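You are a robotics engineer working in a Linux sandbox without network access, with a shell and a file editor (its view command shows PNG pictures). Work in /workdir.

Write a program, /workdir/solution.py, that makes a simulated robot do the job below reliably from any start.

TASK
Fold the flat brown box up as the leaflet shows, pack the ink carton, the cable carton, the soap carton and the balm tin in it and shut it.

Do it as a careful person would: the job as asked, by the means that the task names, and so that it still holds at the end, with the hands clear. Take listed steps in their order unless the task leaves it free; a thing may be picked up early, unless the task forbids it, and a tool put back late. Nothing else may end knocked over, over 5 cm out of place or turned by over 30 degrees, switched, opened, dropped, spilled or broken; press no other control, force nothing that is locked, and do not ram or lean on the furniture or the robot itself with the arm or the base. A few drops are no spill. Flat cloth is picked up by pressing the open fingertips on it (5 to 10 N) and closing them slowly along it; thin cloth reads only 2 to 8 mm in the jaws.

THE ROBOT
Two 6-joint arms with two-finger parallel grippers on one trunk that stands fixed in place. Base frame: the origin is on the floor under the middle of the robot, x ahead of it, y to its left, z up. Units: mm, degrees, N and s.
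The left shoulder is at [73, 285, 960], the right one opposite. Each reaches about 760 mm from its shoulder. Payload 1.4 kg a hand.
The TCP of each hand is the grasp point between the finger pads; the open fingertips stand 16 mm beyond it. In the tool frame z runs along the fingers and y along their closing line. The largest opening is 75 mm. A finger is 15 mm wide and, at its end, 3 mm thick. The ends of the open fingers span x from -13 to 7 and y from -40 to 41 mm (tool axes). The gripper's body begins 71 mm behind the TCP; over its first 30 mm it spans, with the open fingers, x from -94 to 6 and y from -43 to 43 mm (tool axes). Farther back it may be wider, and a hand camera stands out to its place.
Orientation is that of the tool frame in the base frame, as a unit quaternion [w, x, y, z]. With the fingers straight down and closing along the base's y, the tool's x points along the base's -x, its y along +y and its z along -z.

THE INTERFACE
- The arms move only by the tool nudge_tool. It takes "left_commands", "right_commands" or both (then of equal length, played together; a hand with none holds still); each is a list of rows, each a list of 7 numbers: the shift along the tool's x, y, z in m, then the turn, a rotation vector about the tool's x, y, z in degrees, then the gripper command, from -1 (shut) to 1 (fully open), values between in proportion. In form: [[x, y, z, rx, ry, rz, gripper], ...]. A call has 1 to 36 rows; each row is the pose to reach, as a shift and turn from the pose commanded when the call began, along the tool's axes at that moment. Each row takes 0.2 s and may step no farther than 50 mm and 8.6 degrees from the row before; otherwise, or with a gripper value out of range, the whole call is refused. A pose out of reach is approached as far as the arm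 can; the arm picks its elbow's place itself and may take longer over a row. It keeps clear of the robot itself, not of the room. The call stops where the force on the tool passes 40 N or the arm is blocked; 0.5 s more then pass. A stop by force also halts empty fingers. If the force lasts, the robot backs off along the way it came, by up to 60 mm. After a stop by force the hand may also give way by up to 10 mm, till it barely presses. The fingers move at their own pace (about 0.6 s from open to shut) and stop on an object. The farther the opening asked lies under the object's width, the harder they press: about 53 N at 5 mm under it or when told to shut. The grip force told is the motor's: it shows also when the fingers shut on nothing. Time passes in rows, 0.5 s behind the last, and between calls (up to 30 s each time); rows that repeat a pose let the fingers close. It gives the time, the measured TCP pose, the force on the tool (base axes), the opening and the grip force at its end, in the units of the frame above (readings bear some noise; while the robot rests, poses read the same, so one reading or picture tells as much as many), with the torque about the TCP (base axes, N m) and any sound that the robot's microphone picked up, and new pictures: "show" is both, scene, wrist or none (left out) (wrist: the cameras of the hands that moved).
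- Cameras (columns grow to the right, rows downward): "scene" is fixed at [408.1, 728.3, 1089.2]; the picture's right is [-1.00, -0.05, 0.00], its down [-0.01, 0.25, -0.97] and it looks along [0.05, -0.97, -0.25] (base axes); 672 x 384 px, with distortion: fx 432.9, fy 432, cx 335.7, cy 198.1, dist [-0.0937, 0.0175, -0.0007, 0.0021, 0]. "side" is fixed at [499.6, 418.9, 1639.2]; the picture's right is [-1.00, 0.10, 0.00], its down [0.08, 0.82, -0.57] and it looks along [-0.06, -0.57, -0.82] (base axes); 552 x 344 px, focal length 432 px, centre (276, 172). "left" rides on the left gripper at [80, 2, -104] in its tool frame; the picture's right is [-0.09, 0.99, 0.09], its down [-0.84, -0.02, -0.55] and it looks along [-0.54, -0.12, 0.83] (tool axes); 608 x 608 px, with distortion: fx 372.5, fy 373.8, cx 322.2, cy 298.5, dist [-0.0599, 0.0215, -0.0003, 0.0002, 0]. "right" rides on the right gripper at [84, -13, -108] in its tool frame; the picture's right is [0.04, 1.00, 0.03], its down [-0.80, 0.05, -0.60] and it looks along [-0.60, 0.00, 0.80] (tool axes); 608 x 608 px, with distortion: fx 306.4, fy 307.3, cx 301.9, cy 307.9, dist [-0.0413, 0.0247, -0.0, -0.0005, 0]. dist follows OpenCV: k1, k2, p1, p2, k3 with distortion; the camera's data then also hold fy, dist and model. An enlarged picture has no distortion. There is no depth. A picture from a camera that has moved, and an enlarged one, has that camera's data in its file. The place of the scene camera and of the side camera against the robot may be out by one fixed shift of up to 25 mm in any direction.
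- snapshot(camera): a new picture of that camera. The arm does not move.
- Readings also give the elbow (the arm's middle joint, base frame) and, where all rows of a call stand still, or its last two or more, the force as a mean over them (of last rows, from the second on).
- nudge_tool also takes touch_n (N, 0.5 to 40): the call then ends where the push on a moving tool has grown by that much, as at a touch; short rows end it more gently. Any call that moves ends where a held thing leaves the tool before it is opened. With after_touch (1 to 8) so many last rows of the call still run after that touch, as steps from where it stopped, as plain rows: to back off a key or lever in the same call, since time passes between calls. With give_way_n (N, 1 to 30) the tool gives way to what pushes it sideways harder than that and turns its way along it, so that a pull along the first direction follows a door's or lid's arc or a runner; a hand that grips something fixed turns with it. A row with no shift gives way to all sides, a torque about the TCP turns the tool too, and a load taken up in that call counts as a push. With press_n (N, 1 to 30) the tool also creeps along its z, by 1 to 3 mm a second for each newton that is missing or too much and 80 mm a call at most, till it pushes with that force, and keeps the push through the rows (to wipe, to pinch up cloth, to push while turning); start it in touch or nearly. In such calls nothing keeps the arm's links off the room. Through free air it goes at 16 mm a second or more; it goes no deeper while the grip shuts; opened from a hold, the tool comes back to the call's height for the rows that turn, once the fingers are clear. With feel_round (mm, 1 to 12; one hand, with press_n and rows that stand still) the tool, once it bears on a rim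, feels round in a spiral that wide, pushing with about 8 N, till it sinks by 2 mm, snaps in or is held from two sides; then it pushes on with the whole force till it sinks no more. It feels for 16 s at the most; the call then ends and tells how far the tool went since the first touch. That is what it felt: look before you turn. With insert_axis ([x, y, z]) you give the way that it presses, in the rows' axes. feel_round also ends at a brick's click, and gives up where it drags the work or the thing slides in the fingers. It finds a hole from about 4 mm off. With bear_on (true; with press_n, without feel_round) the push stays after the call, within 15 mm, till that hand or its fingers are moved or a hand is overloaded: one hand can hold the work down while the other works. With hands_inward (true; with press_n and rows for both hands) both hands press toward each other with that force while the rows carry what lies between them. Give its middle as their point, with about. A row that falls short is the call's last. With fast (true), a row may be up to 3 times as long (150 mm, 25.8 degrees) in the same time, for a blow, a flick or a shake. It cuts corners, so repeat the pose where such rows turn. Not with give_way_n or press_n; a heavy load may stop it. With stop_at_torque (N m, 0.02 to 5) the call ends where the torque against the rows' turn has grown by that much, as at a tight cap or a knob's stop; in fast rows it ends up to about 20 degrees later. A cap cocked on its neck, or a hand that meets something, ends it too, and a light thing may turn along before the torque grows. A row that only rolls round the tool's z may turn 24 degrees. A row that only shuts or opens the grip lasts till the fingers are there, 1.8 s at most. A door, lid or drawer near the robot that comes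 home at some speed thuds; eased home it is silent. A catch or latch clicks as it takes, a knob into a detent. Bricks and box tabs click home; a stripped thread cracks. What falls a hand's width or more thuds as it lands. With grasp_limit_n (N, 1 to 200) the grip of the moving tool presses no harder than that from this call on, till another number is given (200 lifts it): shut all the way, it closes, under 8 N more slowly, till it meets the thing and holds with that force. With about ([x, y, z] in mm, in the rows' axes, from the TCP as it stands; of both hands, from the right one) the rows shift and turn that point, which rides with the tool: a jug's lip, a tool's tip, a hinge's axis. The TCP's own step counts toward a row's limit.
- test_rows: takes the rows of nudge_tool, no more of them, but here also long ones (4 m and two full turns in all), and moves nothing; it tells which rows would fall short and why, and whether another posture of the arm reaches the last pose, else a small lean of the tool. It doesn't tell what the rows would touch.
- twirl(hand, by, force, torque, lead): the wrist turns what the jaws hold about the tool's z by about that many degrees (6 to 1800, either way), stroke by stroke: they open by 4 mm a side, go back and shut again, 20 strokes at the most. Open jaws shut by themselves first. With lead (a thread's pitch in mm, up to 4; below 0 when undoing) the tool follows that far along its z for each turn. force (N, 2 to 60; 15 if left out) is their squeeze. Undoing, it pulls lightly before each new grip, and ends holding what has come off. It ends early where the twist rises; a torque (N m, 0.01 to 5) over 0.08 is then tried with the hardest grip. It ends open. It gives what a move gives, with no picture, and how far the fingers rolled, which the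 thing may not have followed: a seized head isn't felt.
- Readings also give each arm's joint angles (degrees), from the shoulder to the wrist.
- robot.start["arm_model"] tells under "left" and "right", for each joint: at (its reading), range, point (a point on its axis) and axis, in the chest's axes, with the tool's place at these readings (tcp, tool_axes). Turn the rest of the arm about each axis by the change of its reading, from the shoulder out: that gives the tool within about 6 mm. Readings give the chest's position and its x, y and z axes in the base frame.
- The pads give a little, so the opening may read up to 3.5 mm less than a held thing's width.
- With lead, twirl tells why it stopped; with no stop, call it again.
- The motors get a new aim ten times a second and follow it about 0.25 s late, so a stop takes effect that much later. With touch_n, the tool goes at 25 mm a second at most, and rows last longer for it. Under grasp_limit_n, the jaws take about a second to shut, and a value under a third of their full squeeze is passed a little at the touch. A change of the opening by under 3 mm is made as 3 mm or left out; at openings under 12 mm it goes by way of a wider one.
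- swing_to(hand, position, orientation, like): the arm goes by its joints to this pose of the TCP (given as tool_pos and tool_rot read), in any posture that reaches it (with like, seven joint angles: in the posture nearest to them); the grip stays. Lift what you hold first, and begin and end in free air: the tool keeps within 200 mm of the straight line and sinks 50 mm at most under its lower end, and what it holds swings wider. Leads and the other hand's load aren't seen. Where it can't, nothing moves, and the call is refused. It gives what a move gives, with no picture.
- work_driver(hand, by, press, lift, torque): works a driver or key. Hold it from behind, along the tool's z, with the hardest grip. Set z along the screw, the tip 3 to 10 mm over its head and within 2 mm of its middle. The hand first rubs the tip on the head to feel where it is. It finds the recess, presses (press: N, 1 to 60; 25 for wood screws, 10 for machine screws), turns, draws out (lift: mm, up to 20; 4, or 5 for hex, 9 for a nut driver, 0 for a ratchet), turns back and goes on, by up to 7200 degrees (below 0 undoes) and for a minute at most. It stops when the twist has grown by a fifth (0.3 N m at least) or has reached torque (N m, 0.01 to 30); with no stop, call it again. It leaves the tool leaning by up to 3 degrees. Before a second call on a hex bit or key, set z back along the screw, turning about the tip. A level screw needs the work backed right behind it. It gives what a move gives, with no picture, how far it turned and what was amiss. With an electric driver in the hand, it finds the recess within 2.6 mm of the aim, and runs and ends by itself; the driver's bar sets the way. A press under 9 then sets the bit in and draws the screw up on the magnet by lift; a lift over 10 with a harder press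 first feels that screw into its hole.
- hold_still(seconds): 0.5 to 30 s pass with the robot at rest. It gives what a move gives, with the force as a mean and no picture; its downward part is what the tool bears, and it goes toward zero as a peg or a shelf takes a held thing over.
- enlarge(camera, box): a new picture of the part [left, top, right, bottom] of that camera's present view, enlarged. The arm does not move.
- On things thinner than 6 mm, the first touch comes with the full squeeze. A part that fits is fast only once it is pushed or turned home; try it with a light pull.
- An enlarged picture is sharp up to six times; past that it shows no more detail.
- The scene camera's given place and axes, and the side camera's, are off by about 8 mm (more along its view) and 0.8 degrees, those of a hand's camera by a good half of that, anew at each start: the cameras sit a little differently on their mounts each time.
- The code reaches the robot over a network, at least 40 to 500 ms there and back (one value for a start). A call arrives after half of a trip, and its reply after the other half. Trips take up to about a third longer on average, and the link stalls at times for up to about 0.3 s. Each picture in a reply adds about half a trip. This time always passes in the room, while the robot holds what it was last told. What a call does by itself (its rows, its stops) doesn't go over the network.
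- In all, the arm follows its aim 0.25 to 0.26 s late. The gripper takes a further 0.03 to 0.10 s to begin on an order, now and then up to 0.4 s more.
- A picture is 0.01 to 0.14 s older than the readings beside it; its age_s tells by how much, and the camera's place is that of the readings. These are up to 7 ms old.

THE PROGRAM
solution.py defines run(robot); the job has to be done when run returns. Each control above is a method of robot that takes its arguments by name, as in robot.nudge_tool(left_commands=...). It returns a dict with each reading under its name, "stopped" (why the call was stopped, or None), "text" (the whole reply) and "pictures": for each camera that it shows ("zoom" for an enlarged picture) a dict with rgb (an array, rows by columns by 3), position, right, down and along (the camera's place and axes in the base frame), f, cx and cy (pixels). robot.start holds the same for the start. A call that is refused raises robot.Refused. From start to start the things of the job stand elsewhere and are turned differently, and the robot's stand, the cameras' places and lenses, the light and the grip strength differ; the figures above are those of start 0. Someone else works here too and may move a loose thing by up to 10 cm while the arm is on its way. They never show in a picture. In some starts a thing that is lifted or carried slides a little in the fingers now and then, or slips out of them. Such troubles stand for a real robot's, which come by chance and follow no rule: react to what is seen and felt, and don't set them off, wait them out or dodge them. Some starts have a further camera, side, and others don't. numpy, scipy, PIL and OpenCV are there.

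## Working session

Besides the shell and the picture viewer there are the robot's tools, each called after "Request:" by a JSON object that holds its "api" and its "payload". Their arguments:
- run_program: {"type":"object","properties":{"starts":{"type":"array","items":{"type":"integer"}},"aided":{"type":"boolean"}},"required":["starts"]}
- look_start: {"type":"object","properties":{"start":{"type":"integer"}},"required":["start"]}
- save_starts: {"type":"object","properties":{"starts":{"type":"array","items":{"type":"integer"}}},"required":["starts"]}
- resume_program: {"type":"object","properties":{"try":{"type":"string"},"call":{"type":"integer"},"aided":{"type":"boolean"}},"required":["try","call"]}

Start 0 reads:
t: 0.0
left_tool_pos: [273.7, 19.2, 957.5]
left_tool_rot: [0.004, 0.004, 1.0, -0.002]
left_wrist_force: [-1.3, 1.3, -1.1]
left_torque: [0.01, -0.02, -0.01]
left_finger_gap: 75.2
left_finger_force: 0.0
left_joint angles: [47.6, 24.0, 0.0, 80.5, 75.1, 90.2, 47.1]
left_elbow: [145.9, 205.9, 1201.1]
right_tool_pos: [256.2, -588.3, 958.4]
right_tool_rot: [-0.001, 0.004, 1.0, -0.006]
right_wrist_force: [-0.3, 0.5, -0.8]
right_torque: [-0.03, 0.02, 0.0]
right_finger_gap: 75.2
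right_finger_force: 0.0
right_joint angles: [-50.0, 22.6, 0.0, 82.4, 74.6, 90.5, -49.5]
right_elbow: [137.8, -393.0, 1204.1]
chest position: [-0.2, -0.1, 960.1]
chest axes: [[1.0, -0.0001, 0.0], [0.0001, 1.0, 0.0], [0.0, 0.0, 1.0]]
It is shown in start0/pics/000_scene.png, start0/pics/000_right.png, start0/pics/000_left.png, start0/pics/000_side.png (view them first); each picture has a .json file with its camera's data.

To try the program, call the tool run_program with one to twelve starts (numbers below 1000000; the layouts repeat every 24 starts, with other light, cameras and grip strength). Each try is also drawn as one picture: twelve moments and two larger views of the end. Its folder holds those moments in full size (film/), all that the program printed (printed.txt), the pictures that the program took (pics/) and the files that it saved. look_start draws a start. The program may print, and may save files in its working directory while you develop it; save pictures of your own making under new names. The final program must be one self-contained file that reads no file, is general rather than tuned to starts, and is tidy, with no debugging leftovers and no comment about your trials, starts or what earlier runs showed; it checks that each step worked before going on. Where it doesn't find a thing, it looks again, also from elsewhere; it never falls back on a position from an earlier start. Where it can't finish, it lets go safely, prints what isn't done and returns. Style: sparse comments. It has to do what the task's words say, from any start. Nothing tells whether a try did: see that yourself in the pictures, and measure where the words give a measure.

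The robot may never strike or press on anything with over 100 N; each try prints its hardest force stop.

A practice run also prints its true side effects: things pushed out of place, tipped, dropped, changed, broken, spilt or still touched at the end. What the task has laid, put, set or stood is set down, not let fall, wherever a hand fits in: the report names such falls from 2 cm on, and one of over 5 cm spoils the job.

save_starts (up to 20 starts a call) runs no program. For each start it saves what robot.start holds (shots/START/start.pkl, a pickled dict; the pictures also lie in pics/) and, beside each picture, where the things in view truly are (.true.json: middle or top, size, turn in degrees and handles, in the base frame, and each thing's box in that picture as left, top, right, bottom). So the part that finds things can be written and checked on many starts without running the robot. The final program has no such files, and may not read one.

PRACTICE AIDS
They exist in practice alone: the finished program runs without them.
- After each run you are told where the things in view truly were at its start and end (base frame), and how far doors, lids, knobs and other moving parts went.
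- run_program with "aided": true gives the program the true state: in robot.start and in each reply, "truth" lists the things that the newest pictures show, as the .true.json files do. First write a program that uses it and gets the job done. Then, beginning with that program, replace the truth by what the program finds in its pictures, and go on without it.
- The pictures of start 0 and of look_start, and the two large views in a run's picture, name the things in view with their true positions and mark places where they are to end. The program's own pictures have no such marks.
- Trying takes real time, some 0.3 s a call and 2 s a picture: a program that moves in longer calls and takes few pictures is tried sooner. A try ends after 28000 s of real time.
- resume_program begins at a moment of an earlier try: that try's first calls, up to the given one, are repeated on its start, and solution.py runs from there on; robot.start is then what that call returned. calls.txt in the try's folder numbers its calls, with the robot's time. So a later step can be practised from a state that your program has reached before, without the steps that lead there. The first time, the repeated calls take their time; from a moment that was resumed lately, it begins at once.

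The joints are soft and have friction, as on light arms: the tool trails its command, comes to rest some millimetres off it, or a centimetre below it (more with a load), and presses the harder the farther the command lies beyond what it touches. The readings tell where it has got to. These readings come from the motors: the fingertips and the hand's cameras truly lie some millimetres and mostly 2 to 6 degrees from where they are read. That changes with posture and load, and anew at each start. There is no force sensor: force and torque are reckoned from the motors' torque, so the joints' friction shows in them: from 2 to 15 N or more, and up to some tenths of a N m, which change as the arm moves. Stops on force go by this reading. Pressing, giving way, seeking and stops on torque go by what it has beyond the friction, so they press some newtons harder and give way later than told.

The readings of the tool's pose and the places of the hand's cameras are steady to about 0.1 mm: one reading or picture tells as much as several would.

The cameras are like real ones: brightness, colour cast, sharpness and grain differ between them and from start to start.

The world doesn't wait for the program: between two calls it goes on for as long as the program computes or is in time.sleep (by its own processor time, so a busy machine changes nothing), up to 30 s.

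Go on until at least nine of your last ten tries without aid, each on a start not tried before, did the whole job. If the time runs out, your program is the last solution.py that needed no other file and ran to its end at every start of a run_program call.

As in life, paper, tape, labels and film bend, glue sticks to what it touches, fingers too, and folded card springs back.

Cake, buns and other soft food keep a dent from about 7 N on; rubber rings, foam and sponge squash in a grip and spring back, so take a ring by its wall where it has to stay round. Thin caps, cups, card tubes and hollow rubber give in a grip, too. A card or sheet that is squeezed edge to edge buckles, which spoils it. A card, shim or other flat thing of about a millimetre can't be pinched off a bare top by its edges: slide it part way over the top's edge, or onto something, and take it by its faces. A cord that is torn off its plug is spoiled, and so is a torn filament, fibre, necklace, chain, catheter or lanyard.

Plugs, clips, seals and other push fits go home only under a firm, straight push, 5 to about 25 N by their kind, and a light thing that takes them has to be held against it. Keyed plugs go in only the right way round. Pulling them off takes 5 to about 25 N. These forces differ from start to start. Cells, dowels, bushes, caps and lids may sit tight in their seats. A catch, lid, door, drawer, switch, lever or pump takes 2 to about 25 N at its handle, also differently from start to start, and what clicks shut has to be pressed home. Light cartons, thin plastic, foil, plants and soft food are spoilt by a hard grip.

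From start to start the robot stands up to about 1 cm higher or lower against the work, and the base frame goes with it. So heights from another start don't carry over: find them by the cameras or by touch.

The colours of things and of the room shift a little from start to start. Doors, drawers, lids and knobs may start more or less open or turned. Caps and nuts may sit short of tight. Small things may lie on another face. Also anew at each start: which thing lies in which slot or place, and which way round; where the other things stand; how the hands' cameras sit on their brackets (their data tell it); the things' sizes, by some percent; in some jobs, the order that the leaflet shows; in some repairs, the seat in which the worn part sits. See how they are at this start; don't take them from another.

```bash
cd /workdir; ls -laR . | head -60; cat start0/pics/*.json; nproc; free -g; python3 -c "import cv2, scipy, numpy; print(cv2.__version__, scipy.__version__, numpy.__version__)"; pip list 2>/dev/null
```

```text
.:
total 16
drwxr-xr-x  4 agent agent 4096 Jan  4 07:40 .
drwxr-xr-x 22 root  root  4096 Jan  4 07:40 ..
drwxr-xr-x  2 agent agent 4096 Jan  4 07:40 pics
drwxr-xr-x  3 agent agent 4096 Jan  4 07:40 start0

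./pics:
total 8
drwxr-xr-x 2 agent agent 4096 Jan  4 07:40 .
drwxr-xr-x 4 agent agent 4096 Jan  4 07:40 ..

./start0:
total 12
drwxr-xr-x 3 agent agent 4096 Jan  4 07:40 .
drwxr-xr-x 4 agent agent 4096 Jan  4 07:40 ..
drwxr-xr-x 2 agent agent 4096 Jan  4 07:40 pics

./start0/pics:
total 1608
drwxr-xr-x 2 agent agent   4096 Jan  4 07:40 .
drwxr-xr-x 3 agent agent   4096 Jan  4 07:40 ..
-rw-r--r-- 1 agent agent    270 Jan  1  1970 000_left.json
-rw-r--r-- 1 agent agent 416253 Jan  1  1970 000_left.png
-rw-r--r-- 1 agent agent    276 Jan  1  1970 000_right.json
-rw-r--r-- 1 agent agent 492357 Jan  1  1970 000_right.png
-rw-r--r-- 1 agent agent    276 Jan  1  1970 000_scene.json
-rw-r--r-- 1 agent agent 409070 Jan  1  1970 000_scene.png
-rw-r--r-- 1 agent agent    193 Jan  1  1970 000_side.json
-rw-r--r-- 1 agent agent 298048 Jan  1  1970 000_side.png
{"position": [192.8, 21.6, 1061.0], "right": [0.0966, 0.991, -0.092], "down": [0.8331, -0.0299, 0.5524], "along": [0.5448, -0.13, -0.8284], "f": 372.5, "cx": 322.2, "cy": 298.5, "fy": 373.8, "dist": [-0.0599, 0.0215, -0.0003, 0.0002, 0], "model": "radial", "age_s": 0.1}{"position": [173.2, -598.4, 1066.7], "right": [-0.0312, 0.9987, -0.0408], "down": [0.8029, 0.0493, 0.5941], "along": [0.5953, -0.0142, -0.8033], "f": 306.4, "cx": 301.9, "cy": 307.9, "fy": 307.3, "dist": [-0.0413, 0.0247, -0.0, -0.0005, 0], "model": "radial", "age_s": 0.098}{"position": [408.1, 728.3, 1089.2], "right": [-0.9988, -0.0498, 0.0], "down": [-0.0127, 0.2541, -0.9671], "along": [0.0481, -0.9659, -0.2544], "f": 432.9, "cx": 335.7, "cy": 198.1, "fy": 432.0, "dist": [-0.0937, 0.0175, -0.0007, 0.0021, 0], "model": "radial", "age_s": 0.098}{"position": [499.6, 418.9, 1639.2], "right": [-0.9954, 0.0961, 0.0], "down": [0.0787, 0.8153, -0.5737], "along": [-0.0551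, -0.571, -0.8191], "f": 432.3, "cx": 276.0, "cy": 172.0, "age_s": 0.1}2
               total        used        free      shared  buff/cache   available
Mem:               3           0           3           0           0           3
Swap:              0           0           0
4.12.0 1.16.1 2.3.5
```

View /workdir/start0/pics/000_scene.png

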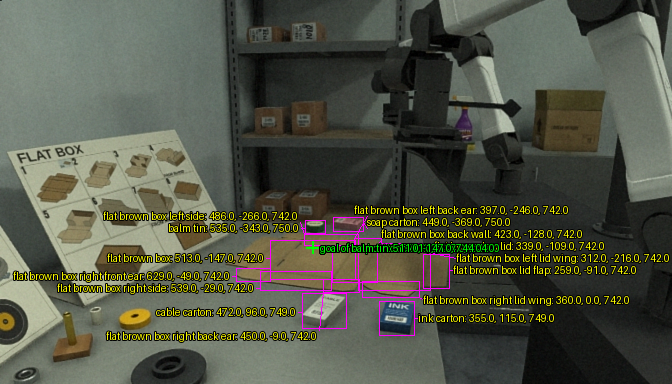

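View /workdir/start0/pics/000_right.png

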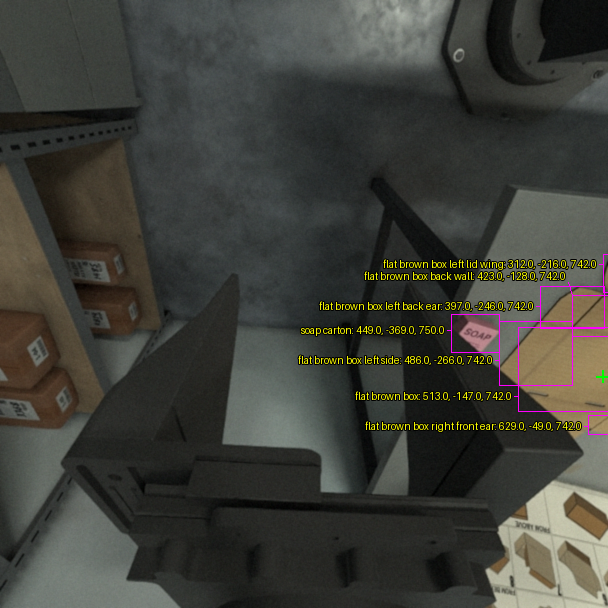

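View /workdir/start0/pics/000_left.png

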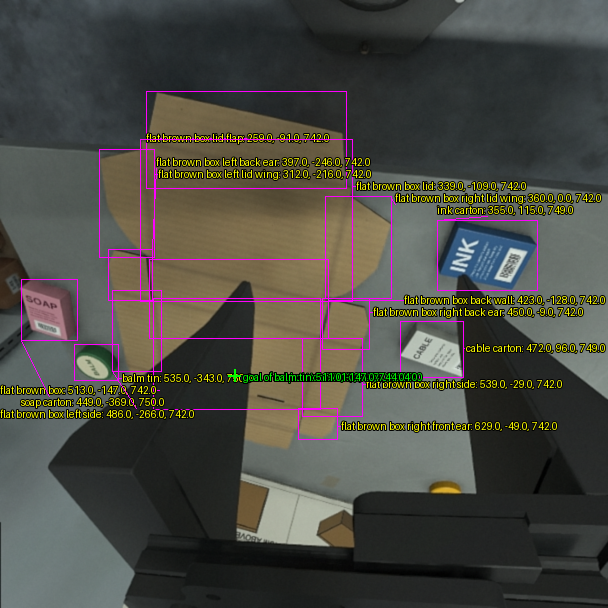

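View /workdir/start0/pics/000_side.png

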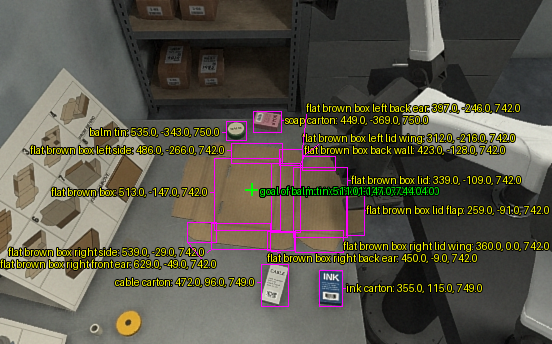

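Request:
{"api": "save_starts", "payload": {"starts": [0,1,2,3,4,5,6,7,8,9,10,11,12,13,14,15,16,17,18,19]}}

```text
shots/0: start.pkl, pics/000_scene.true.json, pics/000_right.true.json, pics/000_left.true.json, pics/000_side.true.json
shots/1: start.pkl, pics/000_scene.true.json, pics/000_right.true.json, pics/000_left.true.json, pics/000_side.true.json
shots/2: start.pkl, pics/000_scene.true.json, pics/000_right.true.json, pics/000_left.true.json, pics/000_side.true.json
shots/3: start.pkl, pics/000_scene.true.json, pics/000_right.true.json, pics/000_left.true.json, pics/000_side.true.json
shots/4: start.pkl, pics/000_scene.true.json, pics/000_right.true.json, pics/000_left.true.json, pics/000_side.true.json
shots/5: start.pkl, pics/000_scene.true.json, pics/000_right.true.json, pics/000_left.true.json, pics/000_side.true.json
shots/6: start.pkl, pics/000_scene.true.json, pics/000_right.true.json, pics/000_left.true.json, pics/000_side.true.json
shots/7: start.pkl, pics/000_scene.true.json, pics/000_right.true.json, pics/000_left.true.json, pics/000_side.true.json
shots/8: start.pkl, pics/000_scene.true.json, pics/000_right.true.json, pics/000_left.true.json, pics/000_side.true.json
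shots/9: start.pkl, pics/000_scene.true.json, pics/000_right.true.json, pics/000_left.true.json, pics/000_side.true.json
shots/10: start.pkl, pics/000_scene.true.json, pics/000_right.true.json, pics/000_left.true.json, pics/000_side.true.json
shots/11: start.pkl, pics/000_scene.true.json, pics/000_right.true.json, pics/000_left.true.json, pics/000_side.true.json
shots/12: start.pkl, pics/000_scene.true.json, pics/000_right.true.json, pics/000_left.true.json, pics/000_side.true.json
shots/13: start.pkl, pics/000_scene.true.json, pics/000_right.true.json, pics/000_left.true.json, pics/000_side.true.json
shots/14: start.pkl, pics/000_scene.true.json, pics/000_right.true.json, pics/000_left.true.json, pics/000_side.true.json
shots/15: start.pkl, pics/000_scene.true.json, pics/000_right.true.json, pics/000_left.true.json, pics/000_side.true.json
shots/16: start.pkl, pics/000_scene.true.json, pics/000_right.true.json, pics/000_left.true.json, pics/000_side.true.json
shots/17: start.pkl, pics/000_scene.true.json, pics/000_right.true.json, pics/000_left.true.json, pics/000_side.true.json
shots/18: start.pkl, pics/000_scene.true.json, pics/000_right.true.json, pics/000_left.true.json, pics/000_side.true.json
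shots/19: start.pkl, pics/000_scene.true.json, pics/000_right.true.json, pics/000_left.true.json, pics/000_side.true.json
```

```bash
cd /workdir; ls shots/0 shots/0/pics; cat shots/0/pics/*scene*.true.json; python3 -c "
import pickle
d=pickle.load(open('shots/0/start.pkl','rb'))
for k,v in d.items():
    if k!='pictures': print(k,v)
print({k:list(v.keys()) for k,v in d['pictures'].items()})
"
```

```text
shots/0:
pics
start.pkl

shots/0/pics:
000_left.json
000_left.png
000_left.true.json
000_right.json
000_right.png
000_right.true.json
000_scene.json
000_scene.png
000_scene.true.json
000_side.json
000_side.png
000_side.true.json
{"time_s": 0.0, "things": [{"name": "flat brown box", "centre": [513.0, -147.0, 742.0], "size": [193.0, 133.0, 3.0], "yaw": 78.0, "tilt": 0, "foot_top_z": [741.0, 744.0], "box": [270, 240, 355, 279]}, {"name": "ink carton", "centre": [355.0, 115.0, 749.0], "size": [47.0, 69.0, 17.0], "yaw": 169.0, "tilt": 0, "foot_top_z": [741.0, 758.0], "box": [379, 301, 414, 335]}, {"name": "flat brown box inside", "top": [511.0, -147.0, 744.0], "size": [166.0, 96.0], "yaw": 78.0}, {"name": "cable carton", "centre": [472.0, 96.0, 749.0], "size": [39.0, 83.0, 16.0], "yaw": 160.0, "tilt": 0, "foot_top_z": [741.0, 757.0], "box": [302, 293, 346, 328]}, {"name": "soap carton", "centre": [449.0, -369.0, 750.0], "size": [47.0, 68.0, 19.0], "yaw": 72.0, "tilt": 0, "foot_top_z": [741.0, 760.0], "box": [333, 217, 363, 231]}, {"name": "balm tin", "centre": [535.0, -343.0, 750.0], "size": [52.0, 52.0, 18.0], "yaw": -176.0, "tilt": 0, "foot_top_z": [741.0, 759.0], "box": [305, 220, 325, 233]}, {"name": "flat brown box right lid wing", "centre": [360.0, 0.0, 742.0], "handles": [[352.0, 17.0, 742.0]], "moves": "turns", "axis": [0.98, -0.22, 0.0], "pivot": [359.0, -19.0, 742.0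], "now": 0.0, "shut_open": [90.0, 0.0], "box": [362, 281, 419, 297]}, {"name": "flat brown box lid flap", "centre": [259.0, -91.0, 742.0], "handles": [[246.0, -88.0, 742.0]], "moves": "turns", "axis": [0.22, 0.98, 0.0], "pivot": [279.0, -96.0, 742.0], "now": -0.0, "shut_open": [90.0, 0.0], "box": [423, 254, 449, 288]}, {"name": "flat brown box lid", "centre": [339.0, -109.0, 742.0], "moves": "turns", "axis": [0.22, 0.98, 0.0], "pivot": [399.0, -122.0, 742.0], "now": 0.1, "shut_open": [90.0, 0.0], "box": [358, 248, 430, 290]}, {"name": "flat brown box right back ear", "centre": [450.0, -9.0, 742.0], "handles": [[428.0, -9.0, 742.0]], "moves": "turns", "axis": [0.22, 0.98, 0.0], "pivot": [477.0, -14.0, 742.0], "now": -0.0, "shut_open": [90.0, 0.0], "box": [323, 279, 359, 292]}, {"name": "flat brown box back wall", "centre": [423.0, -128.0, 742.0], "moves": "turns", "axis": [0.22, 0.98, 0.0], "pivot": [448.0, -133.0, 742.0], "now": -0.1, "shut_open": [90.0, 0.0], "box": [332, 245, 377, 282]}, {"name": "flat brown box left lid wing", "centre": [312.0, -216.0, 742.0], "handles": [[297.0, -229.0, 742.0]], "moves": "turns", "axis": [-0.98, 0.22, 0.0], "pivot": [319.0, -199.0, 742.0], "now": 0.0, "shut_open": [90.0, 0.0], "box": [379, 243, 427, 252]}, {"name": "flat brown box right side", "centre": [539.0, -29.0, 742.0], "moves": "turns", "axis": [0.98, -0.22, 0.0], "pivot": [534.0, -53.0, 742.0], "now": -0.0, "shut_open": [90.0, 0.0], "box": [260, 271, 331, 290]}, {"name": "flat brown box left back ear", "centre": [397.0, -246.0, 742.0], "handles": [[379.0, -232.0, 742.0]], "moves": "turns", "axis": [0.22, 0.98, 0.0], "pivot": [425.0, -253.0, 742.0], "now": -0.0, "shut_open": [90.0, 0.0], "box": [354, 238, 381, 248]}, {"name": "flat brown box left side", "centre": [486.0, -266.0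, 742.0], "moves": "turns", "axis": [-0.98, 0.22, 0.0], "pivot": [492.0, -242.0, 742.0], "now": -0.0, "shut_open": [90.0, 0.0], "box": [304, 234, 358, 245]}, {"name": "flat brown box right front ear", "centre": [629.0, -49.0, 742.0], "handles": [[651.0, -58.0, 742.0]], "moves": "turns", "axis": [-0.22, -0.98, 0.0], "pivot": [601.0, -42.0, 742.0], "now": -0.0, "shut_open": [90.0, 0.0], "box": [236, 268, 270, 281]}]}stopped None
text t: 0.0
left_tool_pos: [273.7, 19.2, 957.5]
left_tool_rot: [0.004, 0.004, 1.0, -0.002]
left_wrist_force: [-1.3, 1.3, -1.1]
left_torque: [0.01, -0.02, -0.01]
left_finger_gap: 75.2
left_finger_force: 0.0
left_joint angles: [47.6, 24.0, 0.0, 80.5, 75.1, 90.2, 47.1]
left_elbow: [145.9, 205.9, 1201.1]
right_tool_pos: [256.2, -588.3, 958.4]
right_tool_rot: [-0.001, 0.004, 1.0, -0.006]
right_wrist_force: [-0.3, 0.5, -0.8]
right_torque: [-0.03, 0.02, 0.0]
right_finger_gap: 75.2
right_finger_force: 0.0
right_joint angles: [-50.0, 22.6, 0.0, 82.4, 74.6, 90.5, -49.5]
right_elbow: [137.8, -393.0, 1204.1]
chest position: [-0.2, -0.1, 960.1]
chest axes: [[1.0, -0.0001, 0.0], [0.0001, 1.0, 0.0], [0.0, 0.0, 1.0]]
t 0.0
left_tool_pos [273.7, 19.2, 957.5]
left_tool_rot [0.004, 0.004, 1.0, -0.002]
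left_wrist_force [-1.3, 1.3, -1.1]
left_torque [0.01, -0.02, -0.01]
left_finger_gap 75.2
left_finger_force 0.0
left_joint angles [47.6, 24.0, 0.0, 80.5, 75.1, 90.2, 47.1]
left_elbow [145.9, 205.9, 1201.1]
right_tool_pos [256.2, -588.3, 958.4]
right_tool_rot [-0.001, 0.004, 1.0, -0.006]
right_wrist_force [-0.3, 0.5, -0.8]
right_torque [-0.03, 0.02, 0.0]
right_finger_gap 75.2
right_finger_force 0.0
right_joint angles [-50.0, 22.6, 0.0, 82.4, 74.6, 90.5, -49.5]
right_elbow [137.8, -393.0, 1204.1]
chest position [-0.2, -0.1, 960.1]
chest axes [[1.0, -0.0001, 0.0], [0.0001, 1.0, 0.0], [0.0, 0.0, 1.0]]
arm_model {'left': {'at': [47.59, 23.95, 0.0, 80.48, 75.08, 90.22, 47.09], 'range': [[-148.0, 173.0], [-88.0, 118.0], [0.0, 0.0], [2.0, 175.0], [-88.0, 88.0], [2.0, 178.0], [-118.0, 118.0]], 'point': [[60.0, 300.0, -40.9], [73.5, 285.2, 0.0], [73.5, 285.2, 0.0], [145.7, 206.1, 241.3], [315.8, 19.8, 238.3], [342.9, -9.8, 164.7], [316.6, 19.3, 129.0]], 'axis': [[0.0, 0.0, -1.0], [0.7384, 0.6744, 0.0], [0.0, 0.0, 0.0], [0.7384, 0.6744, 0.0], [0.7384, 0.6744, 0.0], [0.6744, -0.7384, 0.0086], [-0.0087, 0.0037, 1.0]], 'slides': [False, False, False, False, False, False, False], 'tcp': [273.7, 19.2, -2.3], 'tool_axes': [[-0.9999, 0.0087, -0.0087], [0.0087, 1.0, -0.0036], [0.0087, -0.0037, -1.0]]}, 'right': {'at': [-50.0, 22.58, 0.0, 82.35, 74.56, 90.54, -49.5], 'range': [[-148.0, 173.0], [-88.0, 118.0], [0.0, 0.0], [2.0, 175.0], [-88.0, 88.0], [2.0, 178.0], [-118.0, 118.0]], 'point': [[60.0, -300.0, -40.9], [72.9, -315.3, 0.0], [72.9, -315.3, 0.0], [138.0, -393.0, 243.8], [300.1, -586.1, 238.6], [325.9, -616.9, 165.0], [300.5, -587.1, 129.3]], 'axis': [[0.0, 0.0, 1.0], [0.766, 0.6428, 0.0], [0.0, 0.0, 0.0], [0.766, 0.6428, 0.0], [0.766, 0.6428, 0.0], [-0.6428, 0.766, -0.0089], [-0.0015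, -0.0129, -0.9999]], 'slides': [False, False, False, False, False, False, False], 'tcp': [256.3, -588.4, -1.6], 'tool_axes': [[-1.0, 0.0087, 0.0014], [0.0087, 0.9999, -0.0129], [-0.0015, -0.0129, -0.9999]]}}
{'scene': ['position', 'right', 'down', 'along', 'f', 'cx', 'cy', 'fy', 'dist', 'model', 'age_s', 'rgb'], 'right': ['position', 'right', 'down', 'along', 'f', 'cx', 'cy', 'fy', 'dist', 'model', 'age_s', 'rgb'], 'left': ['position', 'right', 'down', 'along', 'f', 'cx', 'cy', 'fy', 'dist', 'model', 'age_s', 'rgb'], 'side': ['position', 'right', 'down', 'along', 'f', 'cx', 'cy', 'age_s', 'rgb']}
```

```bash
cd /workdir; cat > /tmp/summ.py <<'E'
import json,glob,pickle,sys
for s in range(24):
    T={}
    for f in glob.glob(f'shots/{s}/pics/*.true.json'):
        for t in json.load(open(f))['things']: T[t['name']]=t
    if not T: continue
    d=pickle.load(open(f'shots/{s}/start.pkl','rb'))
    print(s,list(d['pictures']),d['left_tool_pos'],d['right_tool_pos'])
    for n,t in T.items():
        if 'moves' in t and s>0: continue
        t=dict(t); t.pop('box',None); t.pop('name')
        print('   ',n,t)
E
python3 /tmp/summ.py
```

```text
0 ['scene', 'right', 'left', 'side'] [273.7, 19.2, 957.5] [256.2, -588.3, 958.4]
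    flat brown box {'centre': [513.0, -147.0, 742.0], 'size': [193.0, 133.0, 3.0], 'yaw': 78.0, 'tilt': 0, 'foot_top_z': [741.0, 744.0]}
    ink carton {'centre': [355.0, 115.0, 749.0], 'size': [47.0, 69.0, 17.0], 'yaw': 169.0, 'tilt': 0, 'foot_top_z': [741.0, 758.0]}
    flat brown box inside {'top': [511.0, -147.0, 744.0], 'size': [166.0, 96.0], 'yaw': 78.0}
    cable carton {'centre': [472.0, 96.0, 749.0], 'size': [39.0, 83.0, 16.0], 'yaw': 160.0, 'tilt': 0, 'foot_top_z': [741.0, 757.0]}
    soap carton {'centre': [449.0, -369.0, 750.0], 'size': [47.0, 68.0, 19.0], 'yaw': 72.0, 'tilt': 0, 'foot_top_z': [741.0, 760.0]}
    balm tin {'centre': [535.0, -343.0, 750.0], 'size': [52.0, 52.0, 18.0], 'yaw': -176.0, 'tilt': 0, 'foot_top_z': [741.0, 759.0]}
    flat brown box right lid wing {'centre': [360.0, 0.0, 742.0], 'handles': [[352.0, 17.0, 742.0]], 'moves': 'turns', 'axis': [0.98, -0.22, 0.0], 'pivot': [359.0, -19.0, 742.0], 'now': 0.0, 'shut_open': [90.0, 0.0]}
    flat brown box lid flap {'centre': [259.0, -91.0, 742.0], 'handles': [[246.0, -88.0, 742.0]], 'moves': 'turns', 'axis': [0.22, 0.98, 0.0], 'pivot': [279.0, -96.0, 742.0], 'now': -0.0, 'shut_open': [90.0, 0.0]}
    flat brown box lid {'centre': [339.0, -109.0, 742.0], 'moves': 'turns', 'axis': [0.22, 0.98, 0.0], 'pivot': [399.0, -122.0, 742.0], 'now': 0.1, 'shut_open': [90.0, 0.0]}
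    flat brown box right back ear {'centre': [450.0, -9.0, 742.0], 'handles': [[428.0, -9.0, 742.0]], 'moves': 'turns', 'axis': [0.22, 0.98, 0.0], 'pivot': [477.0, -14.0, 742.0], 'now': -0.0, 'shut_open': [90.0, 0.0]}
    flat brown box back wall {'centre': [423.0, -128.0, 742.0], 'moves': 'turns', 'axis': [0.22, 0.98, 0.0], 'pivot': [448.0, -133.0, 742.0], 'now': -0.1, 'shut_open': [90.0, 0.0]}
    flat brown box left lid wing {'centre': [312.0, -216.0, 742.0], 'handles': [[297.0, -229.0, 742.0]], 'moves': 'turns', 'axis': [-0.98, 0.22, 0.0], 'pivot': [319.0, -199.0, 742.0], 'now': 0.0, 'shut_open': [90.0, 0.0]}
    flat brown box right side {'centre': [539.0, -29.0, 742.0], 'moves': 'turns', 'axis': [0.98, -0.22, 0.0], 'pivot': [534.0, -53.0, 742.0], 'now': -0.0, 'shut_open': [90.0, 0.0]}
    flat brown box left back ear {'centre': [397.0, -246.0, 742.0], 'handles': [[379.0, -232.0, 742.0]], 'moves': 'turns', 'axis': [0.22, 0.98, 0.0], 'pivot': [425.0, -253.0, 742.0], 'now': -0.0, 'shut_open': [90.0, 0.0]}
    flat brown box left side {'centre': [486.0, -266.0, 742.0], 'moves': 'turns', 'axis': [-0.98, 0.22, 0.0], 'pivot': [492.0, -242.0, 742.0], 'now': -0.0, 'shut_open': [90.0, 0.0]}
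    flat brown box right front ear {'centre': [629.0, -49.0, 742.0], 'handles': [[651.0, -58.0, 742.0]], 'moves': 'turns', 'axis': [-0.22, -0.98, 0.0], 'pivot': [601.0, -42.0, 742.0], 'now': -0.0, 'shut_open': [90.0, 0.0]}
1 ['scene', 'right', 'left', 'side'] [311.9, 118.4, 1000.9] [322.3, -533.7, 953.4]
    flat brown box {'centre': [408.0, -52.0, 742.0], 'size': [193.0, 133.0, 3.0], 'yaw': -101.0, 'tilt': 0, 'foot_top_z': [740.0, 743.0]}
    ink carton {'centre': [316.0, 234.0, 749.0], 'size': [51.0, 74.0, 17.0], 'yaw': 39.0, 'tilt': 0, 'foot_top_z': [740.0, 758.0]}
    flat brown box inside {'top': [410.0, -52.0, 743.0], 'size': [166.0, 96.0], 'yaw': -101.0}
    cable carton {'centre': [437.0, 270.0, 749.0], 'size': [42.0, 87.0, 17.0], 'yaw': 11.0, 'tilt': 0, 'foot_top_z': [740.0, 757.0]}
    soap carton {'centre': [528.0, -237.0, 750.0], 'size': [44.0, 63.0, 17.0], 'yaw': 112.0, 'tilt': 2, 'foot_top_z': [740.0, 760.0]}
    balm tin {'centre': [626.0, -198.0, 752.0], 'size': [55.0, 55.0, 17.0], 'yaw': -93.0, 'tilt': 6, 'foot_top_z': [739.0, 764.0]}
    hub cover {'centre': [544.0, 310.0, 754.0], 'size': [99.0, 99.0, 26.0], 'yaw': 148.0, 'tilt': 0, 'foot_top_z': [740.0, 767.0]}
2 ['scene', 'right', 'left', 'side'] [326.0, 75.6, 956.0] [292.9, -161.3, 1008.6]
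    flat brown box {'centre': [474.0, -48.0, 746.0], 'size': [193.0, 133.0, 3.0], 'yaw': -90.0, 'tilt': 0, 'foot_top_z': [744.0, 747.0]}
    ink carton {'centre': [371.0, -267.0, 753.0], 'size': [52.0, 75.0, 17.0], 'yaw': 23.0, 'tilt': 0, 'foot_top_z': [744.0, 762.0]}
    flat brown box inside {'top': [476.0, -48.0, 747.0], 'size': [166.0, 96.0], 'yaw': -90.0}
    cable carton {'centre': [565.0, 179.0, 753.0], 'size': [44.0, 93.0, 18.0], 'yaw': 54.0, 'tilt': 0, 'foot_top_z': [744.0, 762.0]}
    soap carton {'centre': [465.0, 219.0, 753.0], 'size': [47.0, 68.0, 19.0], 'yaw': -168.0, 'tilt': 0, 'foot_top_z': [744.0, 763.0]}
    balm tin {'centre': [464.0, -268.0, 753.0], 'size': [49.0, 49.0, 18.0], 'yaw': -96.0, 'tilt': 0, 'foot_top_z': [744.0, 762.0]}
3 ['scene', 'right', 'left', 'side'] [313.1, 243.2, 949.6] [302.4, -384.2, 948.6]
    flat brown box {'centre': [428.0, 166.0, 740.0], 'size': [193.0, 133.0, 3.0], 'yaw': -70.0, 'tilt': 0, 'foot_top_z': [738.0, 741.0]}
    ink carton {'centre': [312.0, 352.0, 747.0], 'size': [51.0, 75.0, 18.0], 'yaw': 75.0, 'tilt': 0, 'foot_top_z': [738.0, 756.0]}
    flat brown box inside {'top': [429.0, 167.0, 741.0], 'size': [166.0, 96.0], 'yaw': -70.0}
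    cable carton {'centre': [536.0, 362.0, 749.0], 'size': [41.0, 85.0, 18.0], 'yaw': -78.0, 'tilt': 4, 'foot_top_z': [738.0, 760.0]}
    soap carton {'centre': [400.0, -81.0, 747.0], 'size': [48.0, 68.0, 17.0], 'yaw': -45.0, 'tilt': 0, 'foot_top_z': [738.0, 756.0]}
    balm tin {'centre': [511.0, -34.0, 747.0], 'size': [52.0, 52.0, 18.0], 'yaw': -42.0, 'tilt': 0, 'foot_top_z': [738.0, 756.0]}
4 ['scene', 'right', 'left', 'side'] [270.0, 52.1, 949.0] [279.3, -183.3, 1012.5]
    flat brown box {'centre': [400.0, -104.0, 739.0], 'size': [193.0, 133.0, 3.0], 'yaw': -119.0, 'tilt': 0, 'foot_top_z': [737.0, 740.0]}
    ink carton {'centre': [253.0, 73.0, 746.0], 'size': [44.0, 65.0, 18.0], 'yaw': -98.0, 'tilt': 0, 'foot_top_z': [737.0, 755.0]}
    flat brown box inside {'top': [401.0, -105.0, 740.0], 'size': [166.0, 96.0], 'yaw': -119.0}
    cable carton {'centre': [379.0, 120.0, 746.0], 'size': [41.0, 87.0, 18.0], 'yaw': -172.0, 'tilt': 0, 'foot_top_z': [737.0, 755.0]}
    soap carton {'centre': [372.0, -306.0, 746.0], 'size': [44.0, 63.0, 17.0], 'yaw': -115.0, 'tilt': 0, 'foot_top_z': [737.0, 754.0]}
    balm tin {'centre': [516.0, -313.0, 749.0], 'size': [51.0, 51.0, 17.0], 'yaw': 123.0, 'tilt': 0, 'foot_top_z': [740.0, 758.0]}
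5 ['scene', 'right', 'left', 'side'] [273.6, 26.2, 956.1] [333.9, -211.2, 979.1]
    flat brown box {'centre': [379.0, -51.0, 746.0], 'size': [193.0, 133.0, 3.0], 'yaw': -128.0, 'tilt': 0, 'foot_top_z': [744.0, 747.0]}
    ink carton {'centre': [263.0, 143.0, 753.0], 'size': [50.0, 73.0, 18.0], 'yaw': 43.0, 'tilt': 0, 'foot_top_z': [744.0, 762.0]}
    flat brown box inside {'top': [381.0, -52.0, 747.0], 'size': [166.0, 96.0], 'yaw': -128.0}
    cable carton {'centre': [367.0, 119.0, 756.0], 'size': [39.0, 82.0, 18.0], 'yaw': 63.0, 'tilt': 0, 'foot_top_z': [747.0, 765.0]}
    soap carton {'centre': [306.0, -299.0, 753.0], 'size': [49.0, 70.0, 17.0], 'yaw': -161.0, 'tilt': 0, 'foot_top_z': [744.0, 762.0]}
    balm tin {'centre': [418.0, -337.0, 753.0], 'size': [54.0, 54.0, 17.0], 'yaw': -82.0, 'tilt': 0, 'foot_top_z': [744.0, 761.0]}
6 ['scene', 'right', 'left', 'side'] [356.0, 227.1, 942.8] [271.5, -38.2, 942.8]
    flat brown box {'centre': [452.0, 73.0, 733.0], 'size': [193.0, 133.0, 3.0], 'yaw': -99.0, 'tilt': 0, 'foot_top_z': [731.0, 734.0]}
    ink carton {'centre': [366.0, 351.0, 740.0], 'size': [51.0, 74.0, 18.0], 'yaw': -75.0, 'tilt': 0, 'foot_top_z': [731.0, 750.0]}
    flat brown box inside {'top': [454.0, 73.0, 734.0], 'size': [166.0, 96.0], 'yaw': -99.0}
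    cable carton {'centre': [500.0, 330.0, 740.0], 'size': [42.0, 89.0, 18.0], 'yaw': -91.0, 'tilt': 0, 'foot_top_z': [731.0, 749.0]}
    soap carton {'centre': [640.0, -132.0, 740.0], 'size': [43.0, 61.0, 19.0], 'yaw': -160.0, 'tilt': 0, 'foot_top_z': [731.0, 750.0]}
    balm tin {'centre': [346.0, -127.0, 740.0], 'size': [49.0, 49.0, 18.0], 'yaw': -175.0, 'tilt': 0, 'foot_top_z': [731.0, 750.0]}
7 ['scene', 'right', 'left', 'side'] [314.3, 112.6, 947.8] [331.6, -214.3, 999.3]
    flat brown box {'centre': [395.0, -65.0, 737.0], 'size': [193.0, 133.0, 3.0], 'yaw': -97.0, 'tilt': 0, 'foot_top_z': [736.0, 739.0]}
    ink carton {'centre': [460.0, 186.0, 746.0], 'size': [46.0, 66.0, 19.0], 'yaw': 25.0, 'tilt': 0, 'foot_top_z': [736.0, 755.0]}
    flat brown box inside {'top': [396.0, -66.0, 739.0], 'size': [166.0, 96.0], 'yaw': -97.0}
    cable carton {'centre': [295.0, 220.0, 745.0], 'size': [42.0, 88.0, 18.0], 'yaw': -5.0, 'tilt': 0, 'foot_top_z': [736.0, 754.0]}
    soap carton {'centre': [381.0, -241.0, 747.0], 'size': [45.0, 65.0, 19.0], 'yaw': -144.0, 'tilt': 3, 'foot_top_z': [736.0, 758.0]}
    balm tin {'centre': [483.0, -290.0, 745.0], 'size': [50.0, 50.0, 18.0], 'yaw': -115.0, 'tilt': 0, 'foot_top_z': [736.0, 753.0]}
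8 ['scene', 'right', 'left', 'side'] [267.2, 63.6, 995.3] [339.4, -201.5, 953.0]
    flat brown box {'centre': [296.0, -70.0, 738.0], 'size': [193.0, 133.0, 3.0], 'yaw': -101.0, 'tilt': 0, 'foot_top_z': [736.0, 739.0]}
    ink carton {'centre': [489.0, -312.0, 745.0], 'size': [47.0, 69.0, 17.0], 'yaw': -154.0, 'tilt': 0, 'foot_top_z': [736.0, 753.0]}
    flat brown box inside {'top': [297.0, -71.0, 739.0], 'size': [166.0, 96.0], 'yaw': -101.0}
    cable carton {'centre': [318.0, 167.0, 745.0], 'size': [43.0, 90.0, 18.0], 'yaw': -77.0, 'tilt': 0, 'foot_top_z': [736.0, 754.0]}
    soap carton {'centre': [297.0, -298.0, 745.0], 'size': [49.0, 71.0, 17.0], 'yaw': -115.0, 'tilt': 0, 'foot_top_z': [736.0, 753.0]}
    balm tin {'centre': [441.0, 138.0, 746.0], 'size': [54.0, 54.0, 19.0], 'yaw': 108.0, 'tilt': 0, 'foot_top_z': [736.0, 755.0]}
9 ['scene', 'right', 'left', 'side'] [271.5, 42.7, 969.1] [321.2, -230.7, 1011.3]
    flat brown box {'centre': [404.0, -78.0, 739.0], 'size': [193.0, 133.0, 3.0], 'yaw': -69.0, 'tilt': 0, 'foot_top_z': [737.0, 740.0]}
    ink carton {'centre': [531.0, 103.0, 749.0], 'size': [46.0, 66.0, 18.0], 'yaw': 58.0, 'tilt': 0, 'foot_top_z': [740.0, 758.0]}
    flat brown box inside {'top': [405.0, -77.0, 740.0], 'size': [166.0, 96.0], 'yaw': -69.0}
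    cable carton {'centre': [382.0, -295.0, 746.0], 'size': [44.0, 91.0, 17.0], 'yaw': 19.0, 'tilt': 0, 'foot_top_z': [737.0, 754.0]}
    soap carton {'centre': [349.0, 178.0, 746.0], 'size': [43.0, 62.0, 18.0], 'yaw': -115.0, 'tilt': 0, 'foot_top_z': [737.0, 755.0]}
    balm tin {'centre': [476.0, -278.0, 746.0], 'size': [53.0, 53.0, 17.0], 'yaw': 149.0, 'tilt': 0, 'foot_top_z': [737.0, 754.0]}
10 ['scene', 'right', 'left', 'side'] [322.6, 229.0, 951.2] [270.2, -46.5, 951.5]
    flat brown box {'centre': [459.0, 74.0, 741.0], 'size': [193.0, 133.0, 3.0], 'yaw': -117.0, 'tilt': 0, 'foot_top_z': [740.0, 743.0]}
    ink carton {'centre': [656.0, 254.0, 749.0], 'size': [47.0, 69.0, 18.0], 'yaw': -121.0, 'tilt': 0, 'foot_top_z': [740.0, 758.0]}
    flat brown box inside {'top': [460.0, 73.0, 743.0], 'size': [166.0, 96.0], 'yaw': -117.0}
    cable carton {'centre': [348.0, 398.0, 748.0], 'size': [45.0, 94.0, 17.0], 'yaw': 151.0, 'tilt': 0, 'foot_top_z': [740.0, 756.0]}
    soap carton {'centre': [620.0, -167.0, 751.0], 'size': [46.0, 66.0, 19.0], 'yaw': 19.0, 'tilt': 3, 'foot_top_z': [740.0, 762.0]}
    balm tin {'centre': [339.0, -127.0, 749.0], 'size': [50.0, 50.0, 19.0], 'yaw': 2.0, 'tilt': 0, 'foot_top_z': [740.0, 758.0]}
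11 ['scene', 'right', 'left', 'side'] [273.4, 443.0, 960.1] [332.2, -214.2, 960.9]
    flat brown box {'centre': [447.0, -52.0, 746.0], 'size': [193.0, 133.0, 3.0], 'yaw': -109.0, 'tilt': 0, 'foot_top_z': [744.0, 747.0]}
    ink carton {'centre': [650.0, 166.0, 753.0], 'size': [45.0, 65.0, 17.0], 'yaw': -5.0, 'tilt': 0, 'foot_top_z': [744.0, 761.0]}
    flat brown box inside {'top': [449.0, -52.0, 747.0], 'size': [166.0, 96.0], 'yaw': -109.0}
    cable carton {'centre': [443.0, -250.0, 753.0], 'size': [41.0, 87.0, 18.0], 'yaw': 72.0, 'tilt': 0, 'foot_top_z': [744.0, 763.0]}
    soap carton {'centre': [575.0, -287.0, 753.0], 'size': [48.0, 68.0, 17.0], 'yaw': 77.0, 'tilt': 0, 'foot_top_z': [744.0, 761.0]}
    balm tin {'centre': [412.0, 201.0, 754.0], 'size': [50.0, 50.0, 19.0], 'yaw': -92.0, 'tilt': 0, 'foot_top_z': [744.0, 763.0]}
12 ['scene', 'right', 'left', 'side'] [292.7, 407.2, 956.2] [362.9, -303.4, 959.4]
    flat brown box {'centre': [376.0, -98.0, 749.0], 'size': [193.0, 133.0, 3.0], 'yaw': -75.0, 'tilt': 0, 'foot_top_z': [748.0, 751.0]}
    ink carton {'centre': [371.0, 131.0, 757.0], 'size': [48.0, 70.0, 19.0], 'yaw': -107.0, 'tilt': 0, 'foot_top_z': [748.0, 767.0]}
    flat brown box inside {'top': [378.0, -97.0, 751.0], 'size': [166.0, 96.0], 'yaw': -75.0}
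    cable carton {'centre': [563.0, 121.0, 757.0], 'size': [41.0, 85.0, 18.0], 'yaw': -118.0, 'tilt': 0, 'foot_top_z': [748.0, 766.0]}
    soap carton {'centre': [462.0, -346.0, 756.0], 'size': [49.0, 70.0, 17.0], 'yaw': 163.0, 'tilt': 0, 'foot_top_z': [748.0, 765.0]}
    balm tin {'centre': [247.0, -316.0, 756.0], 'size': [53.0, 53.0, 17.0], 'yaw': -102.0, 'tilt': 0, 'foot_top_z': [748.0, 765.0]}
    wheel tyre {'centre': [561.0, 561.0, 760.0], 'size': [119.0, 119.0, 24.0], 'yaw': -78.0, 'tilt': 0, 'foot_top_z': [748.0, 772.0]}
13 ['scene', 'right', 'left', 'side'] [259.6, 89.9, 994.9] [353.9, -176.0, 955.0]
    flat brown box {'centre': [456.0, -62.0, 745.0], 'size': [193.0, 133.0, 3.0], 'yaw': -116.0, 'tilt': 0, 'foot_top_z': [743.0, 746.0]}
    ink carton {'centre': [322.0, 160.0, 752.0], 'size': [45.0, 66.0, 18.0], 'yaw': 77.0, 'tilt': 0, 'foot_top_z': [743.0, 762.0]}
    flat brown box inside {'top': [458.0, -62.0, 746.0], 'size': [166.0, 96.0], 'yaw': -116.0}
    cable carton {'centre': [583.0, 139.0, 752.0], 'size': [39.0, 83.0, 17.0], 'yaw': -25.0, 'tilt': 0, 'foot_top_z': [743.0, 761.0]}
    soap carton {'centre': [495.0, -277.0, 753.0], 'size': [45.0, 65.0, 19.0], 'yaw': -93.0, 'tilt': 0, 'foot_top_z': [743.0, 763.0]}
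    balm tin {'centre': [405.0, -294.0, 752.0], 'size': [50.0, 50.0, 17.0], 'yaw': -54.0, 'tilt': 0, 'foot_top_z': [743.0, 760.0]}
14 ['scene', 'right', 'left', 'side'] [366.1, 305.2, 945.9] [381.3, -437.0, 946.1]
    flat brown box {'centre': [374.0, 135.0, 735.0], 'size': [193.0, 133.0, 3.0], 'yaw': -90.0, 'tilt': 0, 'foot_top_z': [734.0, 737.0]}
    ink carton {'centre': [638.0, 364.0, 742.0], 'size': [51.0, 74.0, 17.0], 'yaw': -4.0, 'tilt': 0, 'foot_top_z': [734.0, 751.0]}
    flat brown box inside {'top': [376.0, 135.0, 737.0], 'size': [166.0, 96.0], 'yaw': -90.0}
    cable carton {'centre': [405.0, 354.0, 742.0], 'size': [39.0, 82.0, 16.0], 'yaw': 104.0, 'tilt': 0, 'foot_top_z': [734.0, 750.0]}
    soap carton {'centre': [527.0, -69.0, 744.0], 'size': [43.0, 61.0, 19.0], 'yaw': -110.0, 'tilt': 0, 'foot_top_z': [734.0, 753.0]}
    balm tin {'centre': [405.0, -89.0, 743.0], 'size': [50.0, 50.0, 18.0], 'yaw': -1.0, 'tilt': 0, 'foot_top_z': [734.0, 752.0]}
    hub cover {'centre': [503.0, 448.0, 746.0], 'size': [94.0, 94.0, 25.0], 'yaw': 146.0, 'tilt': 0, 'foot_top_z': [734.0, 759.0]}
15 ['scene', 'right', 'left', 'side'] [302.7, 142.0, 1004.1] [319.5, -94.7, 976.0]
    flat brown box {'centre': [429.0, 49.0, 738.0], 'size': [193.0, 133.0, 3.0], 'yaw': -71.0, 'tilt': 0, 'foot_top_z': [736.0, 739.0]}
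    ink carton {'centre': [334.0, 302.0, 745.0], 'size': [49.0, 72.0, 17.0], 'yaw': -6.0, 'tilt': 0, 'foot_top_z': [736.0, 753.0]}
    flat brown box inside {'top': [431.0, 50.0, 739.0], 'size': [166.0, 96.0], 'yaw': -71.0}
    cable carton {'centre': [343.0, -185.0, 744.0], 'size': [45.0, 94.0, 16.0], 'yaw': 88.0, 'tilt': 0, 'foot_top_z': [736.0, 752.0]}
    soap carton {'centre': [412.0, 269.0, 745.0], 'size': [48.0, 69.0, 17.0], 'yaw': 170.0, 'tilt': 0, 'foot_top_z': [736.0, 754.0]}
    balm tin {'centre': [543.0, -167.0, 746.0], 'size': [48.0, 48.0, 19.0], 'yaw': -129.0, 'tilt': 0, 'foot_top_z': [736.0, 756.0]}
16 ['scene', 'right', 'left', 'side'] [281.8, 428.2, 989.7] [321.7, -228.9, 1009.6]
    flat brown box {'centre': [422.0, -74.0, 732.0], 'size': [193.0, 133.0, 3.0], 'yaw': -57.0, 'tilt': 0, 'foot_top_z': [730.0, 733.0]}
    ink carton {'centre': [418.0, 176.0, 739.0], 'size': [45.0, 65.0, 19.0], 'yaw': -123.0, 'tilt': 0, 'foot_top_z': [730.0, 749.0]}
    flat brown box inside {'top': [424.0, -73.0, 733.0], 'size': [166.0, 96.0], 'yaw': -57.0}
    cable carton {'centre': [579.0, 131.0, 742.0], 'size': [44.0, 92.0, 18.0], 'yaw': -77.0, 'tilt': 0, 'foot_top_z': [733.0, 751.0]}
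    soap carton {'centre': [314.0, -301.0, 740.0], 'size': [47.0, 67.0, 19.0], 'yaw': -18.0, 'tilt': 0, 'foot_top_z': [730.0, 750.0]}
    balm tin {'centre': [596.0, -280.0, 739.0], 'size': [50.0, 50.0, 18.0], 'yaw': 155.0, 'tilt': 0, 'foot_top_z': [730.0, 748.0]}
    wheel tyre {'centre': [581.0, 570.0, 742.0], 'size': [122.0, 122.0, 24.0], 'yaw': -94.0, 'tilt': 0, 'foot_top_z': [730.0, 755.0]}
17 ['scene', 'right', 'left', 'side'] [308.3, 132.5, 960.3] [324.0, -80.4, 961.1]
    flat brown box {'centre': [435.0, 22.0, 750.0], 'size': [193.0, 133.0, 3.0], 'yaw': -70.0, 'tilt': 0, 'foot_top_z': [749.0, 752.0]}
    ink carton {'centre': [602.0, -121.0, 758.0], 'size': [52.0, 76.0, 18.0], 'yaw': 66.0, 'tilt': 0, 'foot_top_z': [749.0, 767.0]}
    flat brown box inside {'top': [436.0, 23.0, 752.0], 'size': [166.0, 96.0], 'yaw': -70.0}
    cable carton {'centre': [353.0, 266.0, 758.0], 'size': [42.0, 88.0, 18.0], 'yaw': 174.0, 'tilt': 0, 'foot_top_z': [749.0, 767.0]}
    soap carton {'centre': [376.0, -192.0, 758.0], 'size': [47.0, 67.0, 18.0], 'yaw': -109.0, 'tilt': 0, 'foot_top_z': [749.0, 767.0]}
    balm tin {'centre': [445.0, 296.0, 758.0], 'size': [47.0, 47.0, 19.0], 'yaw': -83.0, 'tilt': 0, 'foot_top_z': [749.0, 768.0]}
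18 ['scene', 'right', 'left', 'side'] [305.4, 135.3, 1003.7] [308.1, -128.0, 1003.5]
    flat brown box {'centre': [465.0, -18.0, 747.0], 'size': [193.0, 133.0, 3.0], 'yaw': -85.0, 'tilt': 0, 'foot_top_z': [746.0, 749.0]}
    ink carton {'centre': [397.0, 234.0, 754.0], 'size': [51.0, 75.0, 17.0], 'yaw': -39.0, 'tilt': 0, 'foot_top_z': [746.0, 763.0]}
    flat brown box inside {'top': [467.0, -18.0, 749.0], 'size': [166.0, 96.0], 'yaw': -85.0}
    cable carton {'centre': [499.0, 197.0, 754.0], 'size': [45.0, 95.0, 17.0], 'yaw': -115.0, 'tilt': 0, 'foot_top_z': [746.0, 762.0]}
    soap carton {'centre': [313.0, -240.0, 755.0], 'size': [48.0, 69.0, 19.0], 'yaw': -1.0, 'tilt': 0, 'foot_top_z': [746.0, 764.0]}
    balm tin {'centre': [645.0, -195.0, 755.0], 'size': [55.0, 55.0, 18.0], 'yaw': -61.0, 'tilt': 0, 'foot_top_z': [746.0, 764.0]}
19 ['scene', 'right', 'left', 'side'] [324.2, 228.7, 952.5] [268.6, -56.0, 952.6]
    flat brown box {'centre': [431.0, 29.0, 742.0], 'size': [193.0, 133.0, 3.0], 'yaw': -87.0, 'tilt': 0, 'foot_top_z': [741.0, 744.0]}
    ink carton {'centre': [458.0, 304.0, 750.0], 'size': [48.0, 70.0, 18.0], 'yaw': -101.0, 'tilt': 0, 'foot_top_z': [741.0, 759.0]}
    flat brown box inside {'top': [433.0, 30.0, 744.0], 'size': [166.0, 96.0], 'yaw': -87.0}
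    cable carton {'centre': [485.0, -168.0, 749.0], 'size': [39.0, 82.0, 16.0], 'yaw': -94.0, 'tilt': 0, 'foot_top_z': [741.0, 757.0]}
    soap carton {'centre': [331.0, 285.0, 750.0], 'size': [46.0, 67.0, 19.0], 'yaw': -9.0, 'tilt': 0, 'foot_top_z': [741.0, 760.0]}
    balm tin {'centre': [356.0, -170.0, 750.0], 'size': [49.0, 49.0, 18.0], 'yaw': -111.0, 'tilt': 0, 'foot_top_z': [741.0, 759.0]}
```

```bash
cd /workdir; cat > solution.py <<'E'
def run(robot):
    robot.enlarge(camera="scene", box=[0,120,250,310])
    robot.enlarge(camera="scene", box=[10,140,120,220])
    robot.enlarge(camera="scene", box=[100,130,210,210])
    robot.enlarge(camera="scene", box=[35,185,145,265])
    robot.enlarge(camera="scene", box=[120,165,230,245])
    robot.enlarge(camera="scene", box=[65,230,175,310])
    r=robot.enlarge(camera="scene", box=[145,200,255,280])
    print(r['text'])
    print(robot.start['truth'])
E
```

```text
(no output)
```

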